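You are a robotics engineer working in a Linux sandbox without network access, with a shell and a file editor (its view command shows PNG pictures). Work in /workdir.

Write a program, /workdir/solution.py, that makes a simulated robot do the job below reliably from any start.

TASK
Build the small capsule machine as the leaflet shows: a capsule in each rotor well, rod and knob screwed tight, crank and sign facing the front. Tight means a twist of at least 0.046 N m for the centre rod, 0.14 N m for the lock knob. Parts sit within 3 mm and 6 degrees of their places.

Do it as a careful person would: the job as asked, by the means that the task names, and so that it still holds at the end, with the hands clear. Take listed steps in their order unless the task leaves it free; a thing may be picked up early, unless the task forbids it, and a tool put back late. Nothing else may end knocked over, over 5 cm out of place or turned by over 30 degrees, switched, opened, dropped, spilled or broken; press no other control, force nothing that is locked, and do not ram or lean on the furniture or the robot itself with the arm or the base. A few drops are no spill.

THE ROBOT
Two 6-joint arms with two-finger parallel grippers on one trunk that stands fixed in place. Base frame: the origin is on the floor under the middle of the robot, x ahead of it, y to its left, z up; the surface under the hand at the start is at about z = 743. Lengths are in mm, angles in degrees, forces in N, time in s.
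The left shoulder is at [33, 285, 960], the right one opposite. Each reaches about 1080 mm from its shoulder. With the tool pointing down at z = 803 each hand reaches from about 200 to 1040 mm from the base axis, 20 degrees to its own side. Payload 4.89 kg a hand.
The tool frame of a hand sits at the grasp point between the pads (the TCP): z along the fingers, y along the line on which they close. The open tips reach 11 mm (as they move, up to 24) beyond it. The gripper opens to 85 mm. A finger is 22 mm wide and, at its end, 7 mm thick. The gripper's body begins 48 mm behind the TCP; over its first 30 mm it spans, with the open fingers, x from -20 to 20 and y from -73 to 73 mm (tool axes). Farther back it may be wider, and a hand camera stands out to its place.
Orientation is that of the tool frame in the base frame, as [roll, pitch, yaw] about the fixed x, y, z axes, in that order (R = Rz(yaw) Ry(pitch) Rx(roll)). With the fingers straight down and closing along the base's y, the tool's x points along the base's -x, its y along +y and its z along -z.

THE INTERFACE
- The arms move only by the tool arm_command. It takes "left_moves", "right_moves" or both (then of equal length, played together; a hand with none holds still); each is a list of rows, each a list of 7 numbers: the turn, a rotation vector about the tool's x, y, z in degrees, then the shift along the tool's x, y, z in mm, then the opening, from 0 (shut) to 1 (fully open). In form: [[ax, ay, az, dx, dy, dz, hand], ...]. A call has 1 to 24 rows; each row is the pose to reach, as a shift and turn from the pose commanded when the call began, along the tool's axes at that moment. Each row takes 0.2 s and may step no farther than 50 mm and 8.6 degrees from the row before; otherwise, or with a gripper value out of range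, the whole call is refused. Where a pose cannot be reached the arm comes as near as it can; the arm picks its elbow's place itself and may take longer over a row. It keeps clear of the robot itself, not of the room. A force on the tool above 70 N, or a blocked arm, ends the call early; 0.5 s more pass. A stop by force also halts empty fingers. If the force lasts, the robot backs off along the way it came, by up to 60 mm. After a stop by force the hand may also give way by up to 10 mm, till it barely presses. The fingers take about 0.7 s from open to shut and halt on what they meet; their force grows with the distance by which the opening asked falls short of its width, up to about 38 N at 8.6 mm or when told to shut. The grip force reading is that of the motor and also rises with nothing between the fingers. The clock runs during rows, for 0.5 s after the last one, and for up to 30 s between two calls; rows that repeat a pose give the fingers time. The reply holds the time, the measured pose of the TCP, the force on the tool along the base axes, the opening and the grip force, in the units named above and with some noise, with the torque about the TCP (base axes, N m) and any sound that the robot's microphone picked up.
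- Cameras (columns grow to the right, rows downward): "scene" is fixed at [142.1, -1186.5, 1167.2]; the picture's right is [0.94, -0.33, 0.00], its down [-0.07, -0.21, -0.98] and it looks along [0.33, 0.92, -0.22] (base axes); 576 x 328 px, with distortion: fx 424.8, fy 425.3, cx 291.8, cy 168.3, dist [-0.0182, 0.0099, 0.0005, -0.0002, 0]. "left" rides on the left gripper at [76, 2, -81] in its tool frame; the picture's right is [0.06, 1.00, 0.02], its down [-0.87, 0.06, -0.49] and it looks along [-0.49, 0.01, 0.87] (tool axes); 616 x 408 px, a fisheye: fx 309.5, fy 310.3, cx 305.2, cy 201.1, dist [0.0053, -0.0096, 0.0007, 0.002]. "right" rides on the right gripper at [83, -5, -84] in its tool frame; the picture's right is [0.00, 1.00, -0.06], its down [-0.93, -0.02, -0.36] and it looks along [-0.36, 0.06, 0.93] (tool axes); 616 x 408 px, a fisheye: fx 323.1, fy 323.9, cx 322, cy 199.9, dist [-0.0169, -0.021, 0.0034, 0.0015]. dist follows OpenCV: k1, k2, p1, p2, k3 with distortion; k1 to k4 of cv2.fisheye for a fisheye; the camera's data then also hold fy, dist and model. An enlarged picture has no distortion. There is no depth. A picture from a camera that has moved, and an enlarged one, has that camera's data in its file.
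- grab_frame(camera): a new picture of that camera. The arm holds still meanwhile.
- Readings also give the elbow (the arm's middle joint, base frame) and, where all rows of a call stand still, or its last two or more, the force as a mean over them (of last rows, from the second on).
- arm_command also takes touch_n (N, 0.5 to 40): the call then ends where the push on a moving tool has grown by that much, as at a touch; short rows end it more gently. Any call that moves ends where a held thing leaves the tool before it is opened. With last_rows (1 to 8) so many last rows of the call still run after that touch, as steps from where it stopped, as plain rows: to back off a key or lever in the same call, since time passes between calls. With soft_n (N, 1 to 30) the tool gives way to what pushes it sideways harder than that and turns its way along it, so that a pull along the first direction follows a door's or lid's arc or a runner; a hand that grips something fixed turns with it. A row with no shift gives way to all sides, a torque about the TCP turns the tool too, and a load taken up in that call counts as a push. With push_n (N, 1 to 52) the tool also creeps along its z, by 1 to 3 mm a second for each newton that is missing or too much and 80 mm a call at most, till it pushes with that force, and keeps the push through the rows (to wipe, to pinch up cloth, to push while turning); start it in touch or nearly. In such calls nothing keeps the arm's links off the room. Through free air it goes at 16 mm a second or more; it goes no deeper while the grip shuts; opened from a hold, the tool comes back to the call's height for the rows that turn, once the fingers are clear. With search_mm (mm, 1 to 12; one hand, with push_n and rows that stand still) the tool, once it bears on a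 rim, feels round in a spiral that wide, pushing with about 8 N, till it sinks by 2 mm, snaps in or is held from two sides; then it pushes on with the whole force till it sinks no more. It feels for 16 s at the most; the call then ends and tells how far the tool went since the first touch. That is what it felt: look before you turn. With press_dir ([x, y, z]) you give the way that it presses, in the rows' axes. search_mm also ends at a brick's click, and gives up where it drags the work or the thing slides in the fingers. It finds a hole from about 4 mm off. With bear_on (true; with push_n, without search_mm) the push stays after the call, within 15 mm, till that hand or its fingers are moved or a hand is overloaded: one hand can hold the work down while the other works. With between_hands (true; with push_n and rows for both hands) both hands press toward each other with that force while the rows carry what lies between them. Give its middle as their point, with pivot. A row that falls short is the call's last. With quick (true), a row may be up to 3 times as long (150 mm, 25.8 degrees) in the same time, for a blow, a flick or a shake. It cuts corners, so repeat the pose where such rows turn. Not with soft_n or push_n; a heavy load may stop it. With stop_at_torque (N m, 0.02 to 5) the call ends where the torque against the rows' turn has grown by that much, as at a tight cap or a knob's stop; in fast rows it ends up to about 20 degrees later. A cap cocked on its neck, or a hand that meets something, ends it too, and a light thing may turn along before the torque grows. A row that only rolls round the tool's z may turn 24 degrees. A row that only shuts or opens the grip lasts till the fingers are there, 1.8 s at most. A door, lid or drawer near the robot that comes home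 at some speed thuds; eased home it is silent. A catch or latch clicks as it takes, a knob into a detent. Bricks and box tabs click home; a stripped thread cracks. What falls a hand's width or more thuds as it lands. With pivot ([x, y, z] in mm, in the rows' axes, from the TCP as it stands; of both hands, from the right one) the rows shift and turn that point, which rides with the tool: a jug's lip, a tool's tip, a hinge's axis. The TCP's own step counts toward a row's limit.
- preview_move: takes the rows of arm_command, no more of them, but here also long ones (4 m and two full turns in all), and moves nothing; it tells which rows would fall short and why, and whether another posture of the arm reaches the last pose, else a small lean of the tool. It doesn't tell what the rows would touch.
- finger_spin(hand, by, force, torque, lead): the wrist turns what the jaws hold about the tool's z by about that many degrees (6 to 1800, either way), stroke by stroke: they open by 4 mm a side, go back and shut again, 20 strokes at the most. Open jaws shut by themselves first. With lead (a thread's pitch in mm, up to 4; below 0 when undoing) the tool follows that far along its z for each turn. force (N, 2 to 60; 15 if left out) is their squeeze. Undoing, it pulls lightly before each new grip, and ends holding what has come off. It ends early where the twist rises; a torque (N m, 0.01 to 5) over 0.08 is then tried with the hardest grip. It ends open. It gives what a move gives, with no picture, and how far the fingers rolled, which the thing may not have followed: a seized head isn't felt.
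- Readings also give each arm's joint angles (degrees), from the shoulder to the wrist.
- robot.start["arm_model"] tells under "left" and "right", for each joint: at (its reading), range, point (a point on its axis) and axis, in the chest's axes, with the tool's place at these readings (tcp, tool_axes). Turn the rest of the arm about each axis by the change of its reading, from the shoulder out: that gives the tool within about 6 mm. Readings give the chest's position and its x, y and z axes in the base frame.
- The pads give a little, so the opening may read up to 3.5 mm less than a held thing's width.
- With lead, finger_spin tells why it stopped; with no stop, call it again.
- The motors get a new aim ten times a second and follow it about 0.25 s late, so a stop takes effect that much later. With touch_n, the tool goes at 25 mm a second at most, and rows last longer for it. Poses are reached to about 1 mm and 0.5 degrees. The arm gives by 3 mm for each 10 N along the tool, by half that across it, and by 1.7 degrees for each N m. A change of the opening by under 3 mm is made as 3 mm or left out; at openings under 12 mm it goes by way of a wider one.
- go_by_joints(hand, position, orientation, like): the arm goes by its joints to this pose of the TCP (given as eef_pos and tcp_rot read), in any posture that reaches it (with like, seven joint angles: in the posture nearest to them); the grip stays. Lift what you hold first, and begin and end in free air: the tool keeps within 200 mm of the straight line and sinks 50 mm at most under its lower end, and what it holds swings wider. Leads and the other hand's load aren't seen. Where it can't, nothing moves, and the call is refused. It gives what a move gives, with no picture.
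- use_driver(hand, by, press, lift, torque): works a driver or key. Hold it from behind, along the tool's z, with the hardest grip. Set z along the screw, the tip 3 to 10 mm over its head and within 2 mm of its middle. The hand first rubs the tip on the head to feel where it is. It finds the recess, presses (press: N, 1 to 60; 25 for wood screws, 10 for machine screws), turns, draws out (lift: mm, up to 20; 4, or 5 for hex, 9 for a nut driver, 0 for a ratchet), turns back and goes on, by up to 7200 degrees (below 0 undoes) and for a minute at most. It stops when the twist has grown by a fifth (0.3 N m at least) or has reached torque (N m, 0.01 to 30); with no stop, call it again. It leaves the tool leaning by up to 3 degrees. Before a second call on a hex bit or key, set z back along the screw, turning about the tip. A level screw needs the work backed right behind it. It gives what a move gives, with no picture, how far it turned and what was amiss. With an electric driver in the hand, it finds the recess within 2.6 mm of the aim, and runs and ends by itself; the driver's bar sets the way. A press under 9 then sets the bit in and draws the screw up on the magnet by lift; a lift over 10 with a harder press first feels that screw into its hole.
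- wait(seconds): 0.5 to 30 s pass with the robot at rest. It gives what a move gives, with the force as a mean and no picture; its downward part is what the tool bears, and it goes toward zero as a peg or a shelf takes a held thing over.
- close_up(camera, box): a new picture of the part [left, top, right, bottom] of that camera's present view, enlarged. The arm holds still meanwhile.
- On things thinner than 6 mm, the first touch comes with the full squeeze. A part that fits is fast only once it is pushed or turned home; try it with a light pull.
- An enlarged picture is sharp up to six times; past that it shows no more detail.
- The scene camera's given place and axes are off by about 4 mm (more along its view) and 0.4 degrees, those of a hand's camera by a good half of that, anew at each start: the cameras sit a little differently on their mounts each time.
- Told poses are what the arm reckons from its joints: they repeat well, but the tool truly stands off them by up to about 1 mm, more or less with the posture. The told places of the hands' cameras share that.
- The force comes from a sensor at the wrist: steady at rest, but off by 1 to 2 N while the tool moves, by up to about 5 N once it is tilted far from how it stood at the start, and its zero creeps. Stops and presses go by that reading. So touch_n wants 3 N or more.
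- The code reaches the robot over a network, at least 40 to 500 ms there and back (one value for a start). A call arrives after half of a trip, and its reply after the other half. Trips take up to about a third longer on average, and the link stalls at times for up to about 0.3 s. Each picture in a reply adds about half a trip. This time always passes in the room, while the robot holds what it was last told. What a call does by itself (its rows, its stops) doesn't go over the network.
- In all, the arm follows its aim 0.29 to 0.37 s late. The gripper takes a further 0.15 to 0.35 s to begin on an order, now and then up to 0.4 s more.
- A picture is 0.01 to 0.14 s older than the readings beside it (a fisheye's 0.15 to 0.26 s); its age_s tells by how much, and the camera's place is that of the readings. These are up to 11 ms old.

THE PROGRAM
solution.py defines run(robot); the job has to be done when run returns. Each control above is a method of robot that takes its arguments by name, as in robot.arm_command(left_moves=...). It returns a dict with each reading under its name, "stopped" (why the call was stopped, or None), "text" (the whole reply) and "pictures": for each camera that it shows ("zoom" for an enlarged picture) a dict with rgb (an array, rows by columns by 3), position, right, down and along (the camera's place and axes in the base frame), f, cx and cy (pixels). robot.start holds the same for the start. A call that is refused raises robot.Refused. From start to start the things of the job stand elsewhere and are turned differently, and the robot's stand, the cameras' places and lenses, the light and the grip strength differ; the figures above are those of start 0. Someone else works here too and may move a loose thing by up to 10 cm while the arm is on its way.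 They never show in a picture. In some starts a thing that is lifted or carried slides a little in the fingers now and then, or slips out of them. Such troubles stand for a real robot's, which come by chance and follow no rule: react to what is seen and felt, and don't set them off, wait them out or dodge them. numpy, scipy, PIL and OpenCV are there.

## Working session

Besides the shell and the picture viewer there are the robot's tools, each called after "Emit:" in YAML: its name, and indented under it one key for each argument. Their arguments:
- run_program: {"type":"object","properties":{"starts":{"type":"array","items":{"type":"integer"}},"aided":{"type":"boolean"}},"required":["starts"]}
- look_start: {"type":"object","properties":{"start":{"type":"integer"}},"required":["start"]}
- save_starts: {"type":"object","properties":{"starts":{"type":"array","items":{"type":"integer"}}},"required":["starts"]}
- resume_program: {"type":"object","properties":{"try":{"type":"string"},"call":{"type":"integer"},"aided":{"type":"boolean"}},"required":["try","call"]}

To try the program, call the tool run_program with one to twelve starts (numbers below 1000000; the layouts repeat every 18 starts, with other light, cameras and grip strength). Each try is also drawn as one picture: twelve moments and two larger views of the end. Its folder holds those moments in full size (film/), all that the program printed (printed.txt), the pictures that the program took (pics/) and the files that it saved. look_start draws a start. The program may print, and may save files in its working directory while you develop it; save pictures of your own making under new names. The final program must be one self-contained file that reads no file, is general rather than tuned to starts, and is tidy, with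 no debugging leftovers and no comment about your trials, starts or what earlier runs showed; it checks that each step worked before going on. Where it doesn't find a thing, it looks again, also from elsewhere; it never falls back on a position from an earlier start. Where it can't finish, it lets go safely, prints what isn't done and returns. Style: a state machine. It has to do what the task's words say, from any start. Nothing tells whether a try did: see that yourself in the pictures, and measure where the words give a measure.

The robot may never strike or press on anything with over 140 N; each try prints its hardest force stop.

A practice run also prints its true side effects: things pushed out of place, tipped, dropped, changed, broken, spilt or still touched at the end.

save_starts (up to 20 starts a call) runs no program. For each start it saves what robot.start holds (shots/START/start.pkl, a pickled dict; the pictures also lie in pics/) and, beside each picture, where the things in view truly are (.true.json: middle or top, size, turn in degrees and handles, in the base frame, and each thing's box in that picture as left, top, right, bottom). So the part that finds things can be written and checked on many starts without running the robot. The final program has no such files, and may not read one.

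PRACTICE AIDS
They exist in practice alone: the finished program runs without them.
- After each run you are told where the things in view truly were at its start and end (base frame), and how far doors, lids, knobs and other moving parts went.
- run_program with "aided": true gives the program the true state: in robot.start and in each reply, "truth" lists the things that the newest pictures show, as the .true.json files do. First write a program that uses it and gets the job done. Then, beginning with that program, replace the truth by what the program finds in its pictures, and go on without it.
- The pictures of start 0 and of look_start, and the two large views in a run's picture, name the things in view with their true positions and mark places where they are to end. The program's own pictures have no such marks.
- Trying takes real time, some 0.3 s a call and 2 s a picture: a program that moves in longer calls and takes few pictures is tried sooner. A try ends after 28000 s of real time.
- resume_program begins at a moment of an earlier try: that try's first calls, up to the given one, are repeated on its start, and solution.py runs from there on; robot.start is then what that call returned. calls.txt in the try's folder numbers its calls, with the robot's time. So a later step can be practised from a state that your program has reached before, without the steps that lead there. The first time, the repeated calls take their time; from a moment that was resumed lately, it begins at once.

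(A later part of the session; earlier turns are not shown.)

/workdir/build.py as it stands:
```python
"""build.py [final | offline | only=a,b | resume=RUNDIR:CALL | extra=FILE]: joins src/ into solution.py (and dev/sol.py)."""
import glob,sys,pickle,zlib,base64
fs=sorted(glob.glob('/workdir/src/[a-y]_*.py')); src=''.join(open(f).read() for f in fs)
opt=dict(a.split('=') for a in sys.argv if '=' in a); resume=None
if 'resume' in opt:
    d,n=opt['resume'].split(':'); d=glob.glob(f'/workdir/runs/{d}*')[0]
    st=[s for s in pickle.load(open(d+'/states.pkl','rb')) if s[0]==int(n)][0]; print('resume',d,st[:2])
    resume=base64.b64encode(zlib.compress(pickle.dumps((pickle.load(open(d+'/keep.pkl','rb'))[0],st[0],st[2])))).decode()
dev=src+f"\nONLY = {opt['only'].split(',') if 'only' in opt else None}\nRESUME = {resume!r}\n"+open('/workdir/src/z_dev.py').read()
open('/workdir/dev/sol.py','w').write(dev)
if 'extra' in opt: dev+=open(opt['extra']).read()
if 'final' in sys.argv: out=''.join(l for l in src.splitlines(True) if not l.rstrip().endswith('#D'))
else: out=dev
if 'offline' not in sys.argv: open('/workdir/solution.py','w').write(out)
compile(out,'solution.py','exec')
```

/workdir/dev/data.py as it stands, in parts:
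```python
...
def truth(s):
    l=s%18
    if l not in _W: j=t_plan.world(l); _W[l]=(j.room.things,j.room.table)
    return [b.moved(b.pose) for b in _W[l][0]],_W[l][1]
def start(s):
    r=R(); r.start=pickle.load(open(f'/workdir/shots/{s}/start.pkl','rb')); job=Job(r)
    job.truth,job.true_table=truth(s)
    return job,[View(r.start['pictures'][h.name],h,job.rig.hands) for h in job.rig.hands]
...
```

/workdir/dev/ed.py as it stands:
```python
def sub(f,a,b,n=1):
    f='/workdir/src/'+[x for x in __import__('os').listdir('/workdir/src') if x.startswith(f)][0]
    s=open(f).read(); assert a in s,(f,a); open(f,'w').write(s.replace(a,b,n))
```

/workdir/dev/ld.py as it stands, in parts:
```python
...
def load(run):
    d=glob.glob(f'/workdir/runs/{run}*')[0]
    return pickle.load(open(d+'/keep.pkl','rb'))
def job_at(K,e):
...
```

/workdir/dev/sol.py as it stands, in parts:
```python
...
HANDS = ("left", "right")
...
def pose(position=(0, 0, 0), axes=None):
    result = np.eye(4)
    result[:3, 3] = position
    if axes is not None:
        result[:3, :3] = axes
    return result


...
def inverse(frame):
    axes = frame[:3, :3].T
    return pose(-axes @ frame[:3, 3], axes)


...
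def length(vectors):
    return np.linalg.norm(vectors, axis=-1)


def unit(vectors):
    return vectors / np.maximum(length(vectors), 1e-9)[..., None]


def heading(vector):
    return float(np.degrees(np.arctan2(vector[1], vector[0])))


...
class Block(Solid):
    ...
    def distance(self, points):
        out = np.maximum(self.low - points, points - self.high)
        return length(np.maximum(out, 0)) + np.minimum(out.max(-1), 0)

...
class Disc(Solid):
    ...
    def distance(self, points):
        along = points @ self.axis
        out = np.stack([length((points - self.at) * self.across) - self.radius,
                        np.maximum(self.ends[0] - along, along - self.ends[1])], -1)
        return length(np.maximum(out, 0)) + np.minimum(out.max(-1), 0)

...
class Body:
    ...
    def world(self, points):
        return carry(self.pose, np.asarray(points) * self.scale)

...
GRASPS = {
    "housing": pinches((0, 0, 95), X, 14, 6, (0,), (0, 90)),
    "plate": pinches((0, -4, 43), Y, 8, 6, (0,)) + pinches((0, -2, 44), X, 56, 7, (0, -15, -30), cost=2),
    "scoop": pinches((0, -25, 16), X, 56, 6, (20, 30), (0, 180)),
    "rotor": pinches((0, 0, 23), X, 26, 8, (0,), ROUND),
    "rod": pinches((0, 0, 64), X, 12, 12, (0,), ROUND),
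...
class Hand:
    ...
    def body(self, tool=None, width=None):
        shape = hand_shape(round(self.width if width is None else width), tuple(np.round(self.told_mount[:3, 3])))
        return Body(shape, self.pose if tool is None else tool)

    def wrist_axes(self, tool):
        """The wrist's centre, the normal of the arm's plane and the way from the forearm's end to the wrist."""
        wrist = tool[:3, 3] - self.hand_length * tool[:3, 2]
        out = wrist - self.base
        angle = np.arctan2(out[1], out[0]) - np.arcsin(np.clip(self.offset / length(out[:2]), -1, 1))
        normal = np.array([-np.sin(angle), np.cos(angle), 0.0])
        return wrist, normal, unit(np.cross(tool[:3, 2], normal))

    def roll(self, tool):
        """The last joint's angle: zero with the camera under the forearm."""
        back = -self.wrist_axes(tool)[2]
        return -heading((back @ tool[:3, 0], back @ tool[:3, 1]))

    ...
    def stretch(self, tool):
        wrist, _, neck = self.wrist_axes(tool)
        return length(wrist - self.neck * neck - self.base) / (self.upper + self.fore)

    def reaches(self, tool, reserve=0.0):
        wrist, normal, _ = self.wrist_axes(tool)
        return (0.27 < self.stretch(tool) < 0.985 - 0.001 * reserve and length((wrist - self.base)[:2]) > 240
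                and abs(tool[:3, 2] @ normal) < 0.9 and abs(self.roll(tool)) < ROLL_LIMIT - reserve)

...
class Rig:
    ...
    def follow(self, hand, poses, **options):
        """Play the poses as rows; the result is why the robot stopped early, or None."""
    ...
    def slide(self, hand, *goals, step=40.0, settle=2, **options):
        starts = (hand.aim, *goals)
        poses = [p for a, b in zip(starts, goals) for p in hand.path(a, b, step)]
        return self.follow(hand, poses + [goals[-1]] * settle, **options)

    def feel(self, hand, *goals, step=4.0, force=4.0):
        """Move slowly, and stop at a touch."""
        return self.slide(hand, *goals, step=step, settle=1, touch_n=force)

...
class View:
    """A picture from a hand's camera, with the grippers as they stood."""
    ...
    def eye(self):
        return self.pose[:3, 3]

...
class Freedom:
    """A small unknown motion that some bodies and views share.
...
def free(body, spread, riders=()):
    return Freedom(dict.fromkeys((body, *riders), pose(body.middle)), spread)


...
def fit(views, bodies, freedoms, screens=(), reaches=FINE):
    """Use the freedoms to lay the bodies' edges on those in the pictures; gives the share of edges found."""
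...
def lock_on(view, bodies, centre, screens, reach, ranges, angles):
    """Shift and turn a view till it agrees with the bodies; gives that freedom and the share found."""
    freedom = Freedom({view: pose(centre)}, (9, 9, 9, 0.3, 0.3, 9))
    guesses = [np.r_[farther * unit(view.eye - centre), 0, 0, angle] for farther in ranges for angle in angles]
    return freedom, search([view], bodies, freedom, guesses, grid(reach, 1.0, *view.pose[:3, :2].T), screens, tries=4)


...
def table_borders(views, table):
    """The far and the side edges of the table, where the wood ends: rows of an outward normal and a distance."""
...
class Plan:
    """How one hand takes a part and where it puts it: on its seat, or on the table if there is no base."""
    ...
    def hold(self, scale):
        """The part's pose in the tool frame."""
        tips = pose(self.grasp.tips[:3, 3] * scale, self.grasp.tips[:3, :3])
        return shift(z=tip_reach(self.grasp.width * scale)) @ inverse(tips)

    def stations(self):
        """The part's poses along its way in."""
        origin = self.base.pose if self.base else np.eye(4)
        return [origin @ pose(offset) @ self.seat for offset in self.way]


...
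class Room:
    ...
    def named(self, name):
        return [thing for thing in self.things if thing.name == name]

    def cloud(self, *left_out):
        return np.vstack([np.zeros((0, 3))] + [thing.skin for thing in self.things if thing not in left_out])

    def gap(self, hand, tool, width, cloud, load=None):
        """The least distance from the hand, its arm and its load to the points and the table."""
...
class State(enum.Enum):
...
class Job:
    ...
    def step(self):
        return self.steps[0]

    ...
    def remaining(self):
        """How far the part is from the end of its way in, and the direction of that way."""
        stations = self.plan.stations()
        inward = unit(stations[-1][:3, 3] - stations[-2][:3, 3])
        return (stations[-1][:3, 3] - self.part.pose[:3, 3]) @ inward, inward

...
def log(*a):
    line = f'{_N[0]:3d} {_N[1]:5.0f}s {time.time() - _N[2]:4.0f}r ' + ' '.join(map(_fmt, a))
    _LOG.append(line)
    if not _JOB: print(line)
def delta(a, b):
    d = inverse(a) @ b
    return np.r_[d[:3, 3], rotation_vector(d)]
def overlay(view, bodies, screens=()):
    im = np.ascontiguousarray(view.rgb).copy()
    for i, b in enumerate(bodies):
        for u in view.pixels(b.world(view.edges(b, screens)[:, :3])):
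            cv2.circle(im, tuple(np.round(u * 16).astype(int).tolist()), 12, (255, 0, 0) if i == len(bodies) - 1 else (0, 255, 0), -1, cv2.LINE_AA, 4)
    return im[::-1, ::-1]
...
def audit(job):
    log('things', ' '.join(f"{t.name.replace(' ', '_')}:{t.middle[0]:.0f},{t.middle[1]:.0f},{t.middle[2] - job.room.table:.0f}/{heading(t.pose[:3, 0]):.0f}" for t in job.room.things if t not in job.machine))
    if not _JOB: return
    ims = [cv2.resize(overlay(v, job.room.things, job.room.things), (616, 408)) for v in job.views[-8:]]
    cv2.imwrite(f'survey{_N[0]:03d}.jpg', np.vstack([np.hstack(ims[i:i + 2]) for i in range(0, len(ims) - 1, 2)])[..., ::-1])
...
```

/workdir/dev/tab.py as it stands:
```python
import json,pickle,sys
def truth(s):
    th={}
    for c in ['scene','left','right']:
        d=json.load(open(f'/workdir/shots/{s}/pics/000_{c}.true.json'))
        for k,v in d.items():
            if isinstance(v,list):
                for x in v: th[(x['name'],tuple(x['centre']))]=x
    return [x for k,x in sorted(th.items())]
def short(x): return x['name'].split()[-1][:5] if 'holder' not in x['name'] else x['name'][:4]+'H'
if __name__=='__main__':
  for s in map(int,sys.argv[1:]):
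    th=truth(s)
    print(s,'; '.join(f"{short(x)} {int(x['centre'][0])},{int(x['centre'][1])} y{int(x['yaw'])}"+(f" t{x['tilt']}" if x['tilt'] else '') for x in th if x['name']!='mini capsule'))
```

View /workdir/pics/m.png

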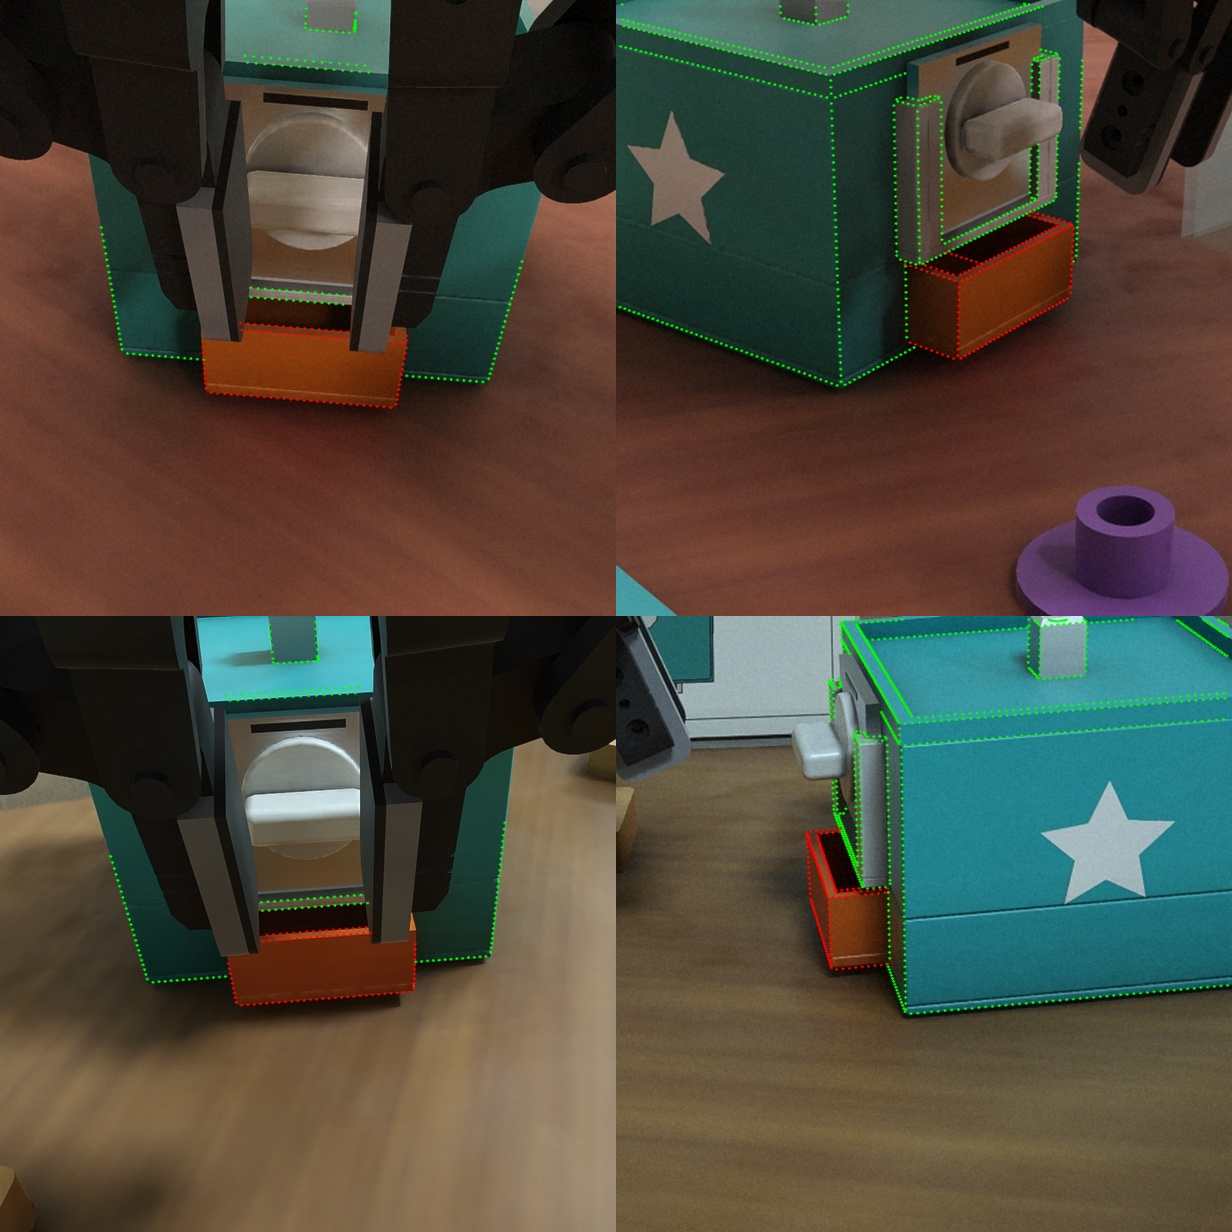

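```bash
cd /workdir/dev; python3 - <<'EOF'
from ld import *
ims=[]
for r in ('012_start37','012_start42','012_start44'):
    K=load(r)
    for e in K[1:]:
        if e['tag']=='leaflet':
            for v in e['views']:
                im=cv2.imdecode(v['jpg'],1); print(r,im.shape); ims.append(im[::-1,::-1,::-1])
cv2.imwrite('/workdir/pics/m.png',np.hstack([cv2.resize(i,(700,700),interpolation=cv2.INTER_CUBIC) for i in ims[:2]]))
EOF
ls /workdir/pics | head -30
```

```text
012_start37 (616, 616, 3)
012_start42 (616, 616, 3)
012_start44 (616, 616, 3)
m.png
m2.png
m3.png
```

View /workdir/pics/m.png

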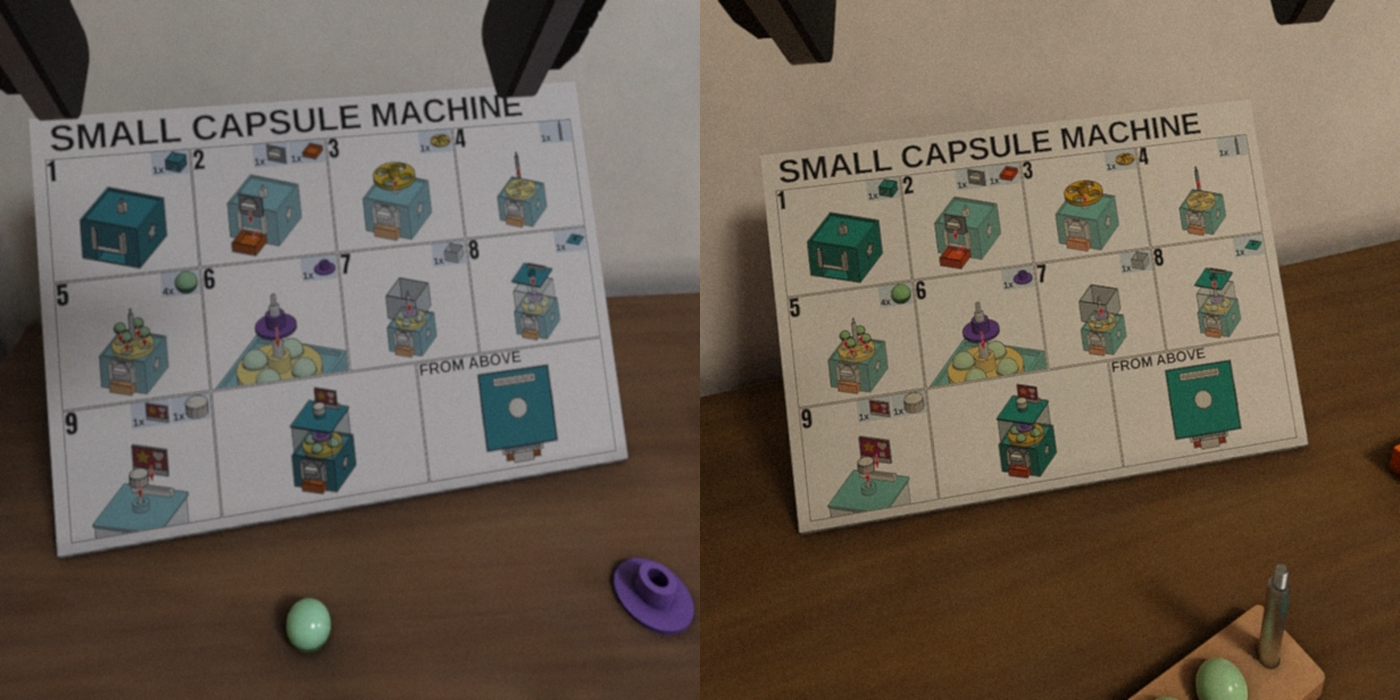

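```bash
cd /workdir/dev; python3 - <<'EOF'
from ld import *
im=cv2.imread('/workdir/pics/m.png')
a=cv2.resize(im[355:475,460:580],None,fx=5.13,fy=5.13,interpolation=cv2.INTER_CUBIC); a=np.clip(a*1.7,0,255).astype(np.uint8)
K=load('013_start61'); e=[e for e in K if e['tag']=='calib'][0]; job,views=job_at(K,e)
H=job.housing; target=H.world((0,0,70))
for v in views:
    f,s=lock_on(v,[H],target,(),12,range(-20,21,4),(0,)); print(v.hand.name,s,f.value,unit(v.eye-target),length(v.eye-target))
ims=[overlay(v,[H]) for v in views]
ims=[cv2.resize(i,(450,450)) for i in ims]
top=np.vstack([np.hstack(ims[:3]),np.hstack(ims[3:])])[...,::-1]
cv2.imwrite('/workdir/pics/m.png',np.hstack([top,np.vstack([cv2.resize(a,(450,450)),np.zeros((450,450,3),np.uint8)])]))
EOF
```

```text
left 0.7051153460381143 [-4.66 -6.98  8.03 -0.49  0.56  0.29  0.  ] [0.46 0.41 0.78] 250.3918155305182
left 0.7172330097087378 [ 2.91 -5.05  4.31 -0.02 -0.11  0.25  0.  ] [-0.02  0.08  1.  ] 253.78110238462887
left 0.7434312210200927 [ 2.23  3.22  7.56  0.5  -0.6   0.3   0.  ] [-0.47 -0.42  0.78] 252.73626876147247
right 0.8642220019821606 [ 2.22 -3.39  3.74 -0.46 -0.22  0.03  0.  ] [-0.36  0.52  0.77] 250.55898162751168
right 0.7399103139013453 [-4.3  -2.06  4.21  0.01 -0.06  0.11  0.  ] [-0.08 -0.06  0.99] 254.8973256902011
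right 0.7803149606299212 [-4.33 -3.31  3.46  0.26  0.16  0.14  0.  ] [ 0.35 -0.54  0.77] 252.7838045286732
```

View /workdir/pics/m.png

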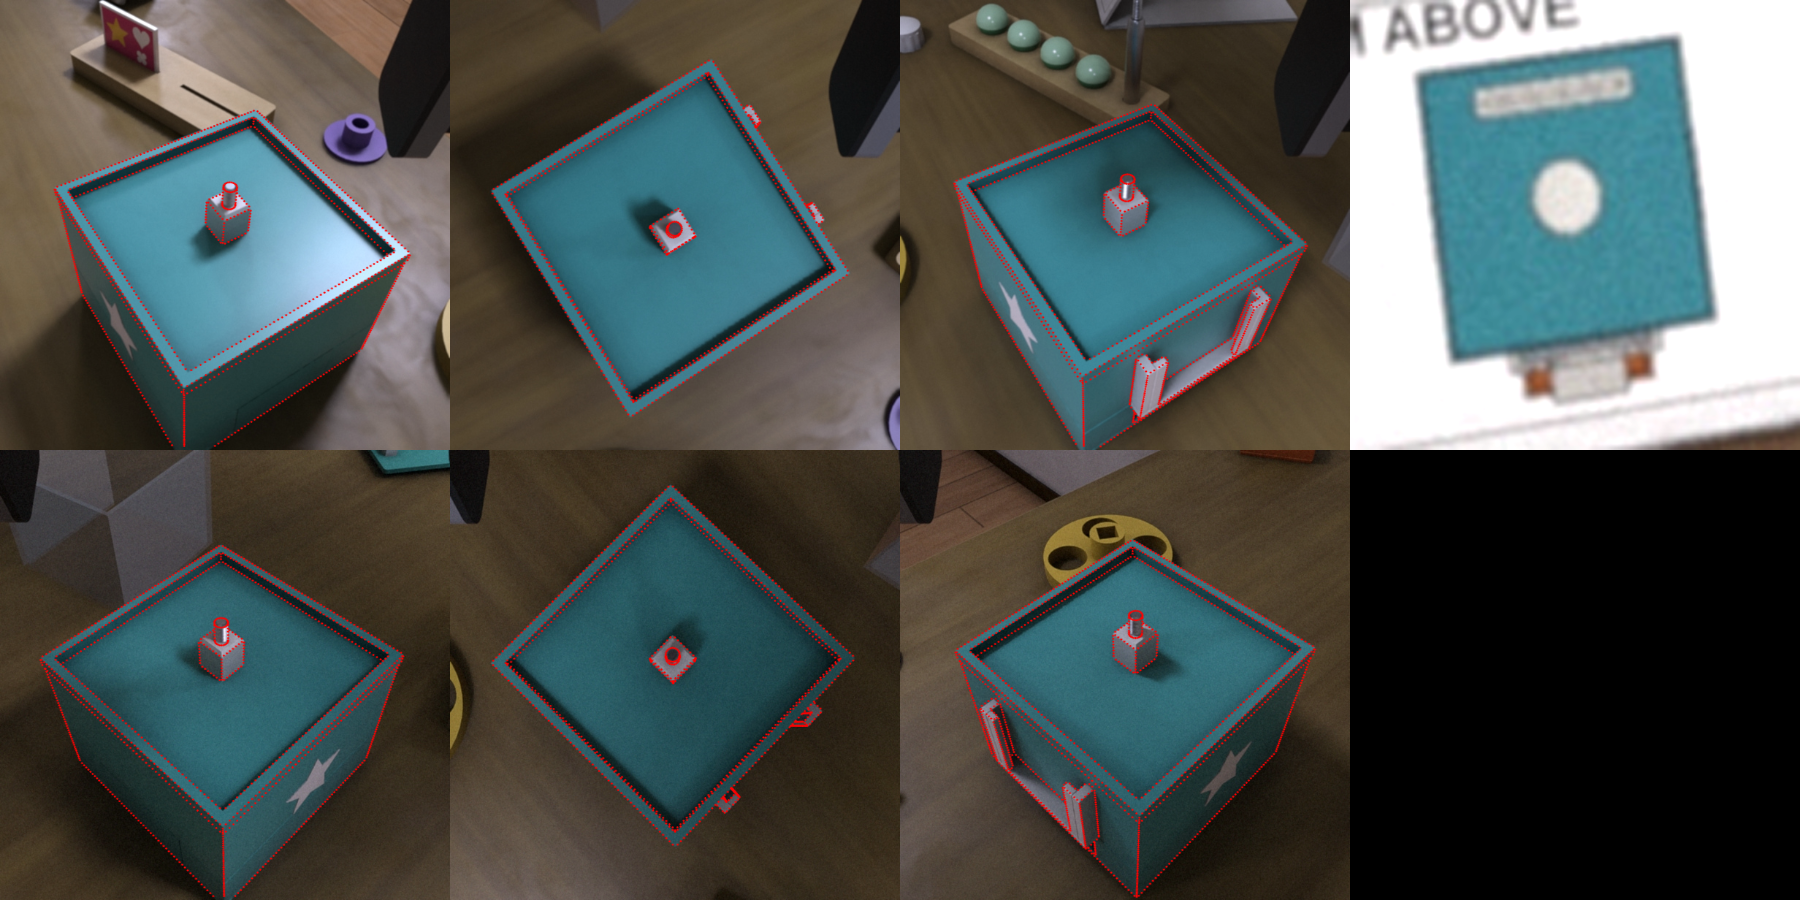

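```bash
cd /workdir/dev; cat > t8.py <<'EOF'
from data import *
import sys
for r in sys.argv[1:]:
    K=load(r); e=[e for e in K if e['tag']=='calib'][0]; job,views=job_at(K,e); rig=job.rig
    j2,sv=job_at(K,[e for e in K if e['tag']=='survey'][0])
    for v in sv: v.hand=rig.hands[HANDS.index(v.hand.name)]
    T,tz=truth(int(r.split('start')[1])); ts=[b for b in T if b.name=='housing'][0].scale
    housing=job.housing; target=housing.world((0,0,70))
    locks={v:lock_on(v,[housing],target,(),12,range(-20,21,4),(0,)) for v in views}
    postures=[locks[v][0] for v in views]
    for p in postures: p.spread=(0.35,0.35,0.35,0.1,0.1,0.1)
    mounts=[Freedom({v:v.pose for v in views+sv if v.hand is h},(2,2,4,0.25,0.25,0.25)) for h in rig.hands]
    fh=free(housing,(9,9,9,0,0,5,0.04))
    s=fit(views,[housing],[fh,*mounts,*postures],(),(1,1,1,.7,.5)); out=f'{r} true {ts:.3f} {tz:.0f} | {s:.2f} {housing.scale:.3f} {housing.pose[2,3]:.1f} {mounts[0].value[2]:.1f} {mounts[1].value[2]:.1f}'
    postures+=[Freedom({v:pose(target)},postures[0].spread) for v in sv]
    s=fit(views+sv,[housing],[fh,*mounts,*postures],(),(1,1,1,.7,.5)); out+=f' | {s:.2f} {housing.scale:.3f} {housing.pose[2,3]:.1f} {mounts[0].value[2]:.1f} {mounts[1].value[2]:.1f}'
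    print(out,flush=True)
EOF
export OMP_NUM_THREADS=1
python3 t8.py 013_start54 013_start56 013_start59 013_start61 012_start36 012_start37 012_start38 > /tmp/a.txt 2>&1 &
python3 t8.py 012_start42 012_start44 012_start45 012_start46 012_start47 012_start49 012_start40 > /tmp/b.txt 2>&1; wait; cat /tmp/a.txt /tmp/b.txt
```

```text
013_start54 true 0.922 743 | 0.86 0.925 743.1 -1.3 1.2 | 0.84 0.929 742.9 -2.7 0.4
013_start56 true 0.948 733 | 0.84 0.943 732.9 0.0 0.7 | 0.78 0.954 732.5 -3.0 -1.9
013_start59 true 0.983 742 | 0.86 0.975 742.3 1.5 -1.8 | 0.82 0.988 741.6 -2.1 -4.7
013_start61 true 0.922 738 | 0.76 0.945 735.4 1.7 1.9 | 0.73 0.937 736.3 3.1 4.2
012_start36 true 0.922 743 | 0.84 0.934 742.7 1.0 -0.3 | 0.81 0.931 743.5 1.2 0.6
012_start37 true 0.983 739 | 0.84 0.983 739.3 -2.8 3.4 | 0.75 0.993 737.8 -4.5 2.1
012_start38 true 0.948 733 | 0.87 0.941 732.6 -0.1 0.8 | 0.81 0.954 732.1 -3.7 -2.6
012_start42 true 0.931 737 | 0.81 0.933 736.8 1.0 -0.8 | 0.76 0.943 735.7 -1.3 -2.7
012_start44 true 0.983 739 | 0.84 0.996 737.8 -1.0 1.8 | 0.82 0.986 738.8 1.0 4.2
012_start45 true 0.940 734 | 0.87 0.941 733.9 3.2 -1.9 | 0.82 0.949 733.2 1.2 -3.3
012_start46 true 0.948 749 | 0.85 0.952 749.2 -0.2 0.7 | 0.83 0.957 746.8 0.4 1.5
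012_start47 true 0.940 747 | 0.87 0.944 747.1 -2.7 3.1 | 0.82 0.943 747.3 -2.6 3.6
012_start49 true 0.957 739 | 0.86 0.963 738.7 -2.6 3.3 | 0.81 0.967 738.6 -3.8 2.5
012_start40 true 0.931 746 | 0.85 0.945 744.9 0.4 0.1 | 0.81 0.941 745.0 1.8 2.0
```

```bash
cd /workdir/dev; python3 - <<'EOF'
from ed import sub
sub('g_','''        self.machine[part] = seat
''','''        self.machine[part] = pose(seat[:3, 3])
''')
sub('g_','''            for side, steep in ((-85, 50), (0, 85), (85, 50)):''','''            for side, steep, near in ((-85, 50, 250), (0, 85, 230), (0, 70, 450), (85, 50, 250)):''')
sub('g_','''+ distance / 60, (250, 310, 380), (50, 65, 85)''','''+ distance / 60, (near, near + 60, near + 130), (50, 65, 85)''')
sub('g_','''(2, 2, 3.5, 0.25, 0.25, 0.25)''','''(2, 2, 5, 0.25, 0.25, 0.25)''')
sub('g_','''        if left > 2:
            rig.follow(hand, [hand.aim] * 2, push_n=8, search_mm=3, press_dir=list(inward @ hand.aim[:3, :3]))
            left, inward = self.remaining()
            log('search', left, delta(plan.stations()[-1], self.part.pose), hand.force)  #D
        if left <= 2:
            return State.RUN_DOWN if self.step.torque else State.RELEASE
        rig.slide(hand, pose((tools[-2][:3, 3] - hand.aim[:3, 3]) @ inward * inward) @ hand.aim, tools[0], step=8)
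''','''        if left > 2.7 + self.step.spare:
            rig.follow(hand, [hand.aim] * 2, push_n=8, search_mm=3, press_dir=list(inward @ hand.aim[:3, :3]))
            left, inward = self.remaining()
            log('search', left, delta(plan.stations()[-1], self.part.pose), hand.force)  #D
        mouth = pose((tools[-2][:3, 3] - hand.aim[:3, 3]) @ inward * inward) @ hand.aim
        if left <= 2.7 + self.step.spare or self.step.torque and rig.feel(hand, mouth, step=2, force=3):
            return State.RUN_DOWN if self.step.torque else State.RELEASE
        rig.slide(hand, mouth, tools[0], step=8)
''')
sub('b_','(0, 0, 20), (0, 0, 4)), spare=2)','(0, 0, 20), (0, 0, 4)), spare=4)')
sub('g_','rig.follow(hand, rows, push_n=15)','rig.follow(hand, rows, push_n=5 + 60 * self.step.torque)')
sub('g_','''stopped = self.rig.slide(hand, *[corner for corner in way for _ in range(2)], settle=1)''','''corners = [corner for corner in way for _ in range(2)]
        stopped = self.rig.slide(hand, *corners, step=20 if hand.load else 40, settle=1)''')
EOF
cd ..; python3 build.py; cd dev; cat > t9.py <<'EOF'
from t_plan import *
import sol
for s,name in ((6,'plate'),(17,'rotor')):
    job=world(s); room=job.room
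    room.borders=table_borders([View(job.rig.robot.start['pictures'][h.name],h,job.rig.hands) for h in job.rig.hands],743); room.front=(room.cloud()@room.borders[0,:3]).min()
    audit(job); print(job.housing.pose[:3,3],heading(job.housing.pose[:3,0]),room.borders)
    part=room.named(name)[0]; cloud=room.cloud(part)
    for h in room.hands:
        for g in GRASPS[name]:
            p=Plan(h,g,0,None,np.eye(4),None); tool=part.pose@inverse(p.hold(part.scale))
            if h.stretch(tool)<1.05:
                w=g.width*part.scale+10
                near=min((t for t in room.things if t is not part),key=lambda t:h.body(tool,w).distance(t.skin))
                print(h.name,g.width,g.cost,'str %.2f roll %.0f'%(h.stretch(tool),h.roll(tool)),h.reaches(tool,8),'gap %.1f'%room.gap(h,tool,w,cloud),near.name, 'wrist %.0f'%length((h.wrist_axes(tool)[0]-h.base)[:2]))
EOF
python3 t9.py
```

```text
  0     0s    0r things leaflet:807,349,127/-88 scoop:699,66,11/108 hopper:397,4,40/-125 cover:492,171,10/74 capsule_holder:575,325,7/-67 rod:604,254,47/-48 guard:374,329,9/2 rotor:812,-201,14/-10 sign:426,-280,27/109 capsule:550,385,21/70 capsule:563,353,21/-77 capsule:577,320,21/72 capsule:591,287,21/-38 plate:604,-168,10/159 knob:416,-104,9/-32 sign_holder:413,-243,7/-71
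[551.   -42.87 737.49] 122.0 [[   0.99    0.16    0.   1005.  ]
 [  -0.16    0.99    0.    590.  ]
 [   0.16   -0.99    0.    710.  ]]
left 8 0.0 str 0.78 roll 180 False gap -7.6 housing wrist 731
left 8 0.0 str 0.78 roll -0 True gap -13.3 housing wrist 731
left 56 2.0 str 0.78 roll -91 True gap -19.2 housing wrist 732
left 56 2.0 str 0.78 roll 89 True gap -19.2 housing wrist 732
left 56 3.5 str 0.79 roll -95 True gap -15.1 housing wrist 743
left 56 3.5 str 0.79 roll 85 True gap -15.1 housing wrist 743
left 56 5.0 str 0.81 roll -99 True gap -5.8 housing wrist 759
left 56 5.0 str 0.81 roll 81 True gap -5.8 housing wrist 759
right 8 0.0 str 0.86 roll -119 True gap -7.6 housing wrist 770
right 8 0.0 str 0.86 roll 61 True gap -13.8 housing wrist 770
right 56 2.0 str 0.85 roll -29 True gap -19.2 housing wrist 767
right 56 2.0 str 0.85 roll 151 True gap -19.2 housing wrist 767
right 56 3.5 str 0.79 roll -39 True gap -15.1 housing wrist 728
right 56 3.5 str 0.79 roll 141 True gap -15.1 housing wrist 728
right 56 5.0 str 0.72 roll -47 True gap -5.8 housing wrist 682
right 56 5.0 str 0.72 roll 133 True gap -5.8 housing wrist 682
  0     0s    1r things leaflet:807,474,133/-94 scoop:547,-1,11/-140 hopper:747,-58,40/-173 cover:464,232,10/-172 capsule_holder:653,334,8/-71 rod:677,262,48/55 guard:512,362,9/-170 rotor:935,-196,14/-68 sign:567,-298,27/86 capsule:632,396,21/-115 capsule:643,363,21/92 capsule:655,329,21/164 capsule:666,295,21/-154 plate:509,-137,10/-70 knob:462,328,9/-29
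[713.73  96.7  749.49] 159.0 [[   0.98    0.21    0.   1130.  ]
 [  -0.21    0.98    0.    590.  ]
 [   0.21   -0.98    0.    725.  ]]
right 26 0.0 str 0.99 roll 164 False gap 30.0 leaflet wrist 903
right 26 0.0 str 0.99 roll 134 False gap 30.0 leaflet wrist 903
right 26 0.0 str 0.99 roll 104 False gap 30.0 leaflet wrist 903
right 26 0.0 str 0.99 roll 74 False gap 30.0 leaflet wrist 903
right 26 0.0 str 0.99 roll 44 False gap 30.0 leaflet wrist 903
right 26 0.0 str 0.99 roll 14 False gap 30.0 leaflet wrist 903
right 26 0.0 str 0.99 roll -16 False gap 30.0 leaflet wrist 903
right 26 0.0 str 0.99 roll -46 False gap 30.0 leaflet wrist 903
right 26 0.0 str 0.99 roll -76 False gap 30.0 leaflet wrist 903
right 26 0.0 str 0.99 roll -106 False gap 30.0 leaflet wrist 903
right 26 0.0 str 0.99 roll -136 False gap 30.0 leaflet wrist 903
right 26 0.0 str 0.99 roll -166 False gap 30.0 leaflet wrist 903
```

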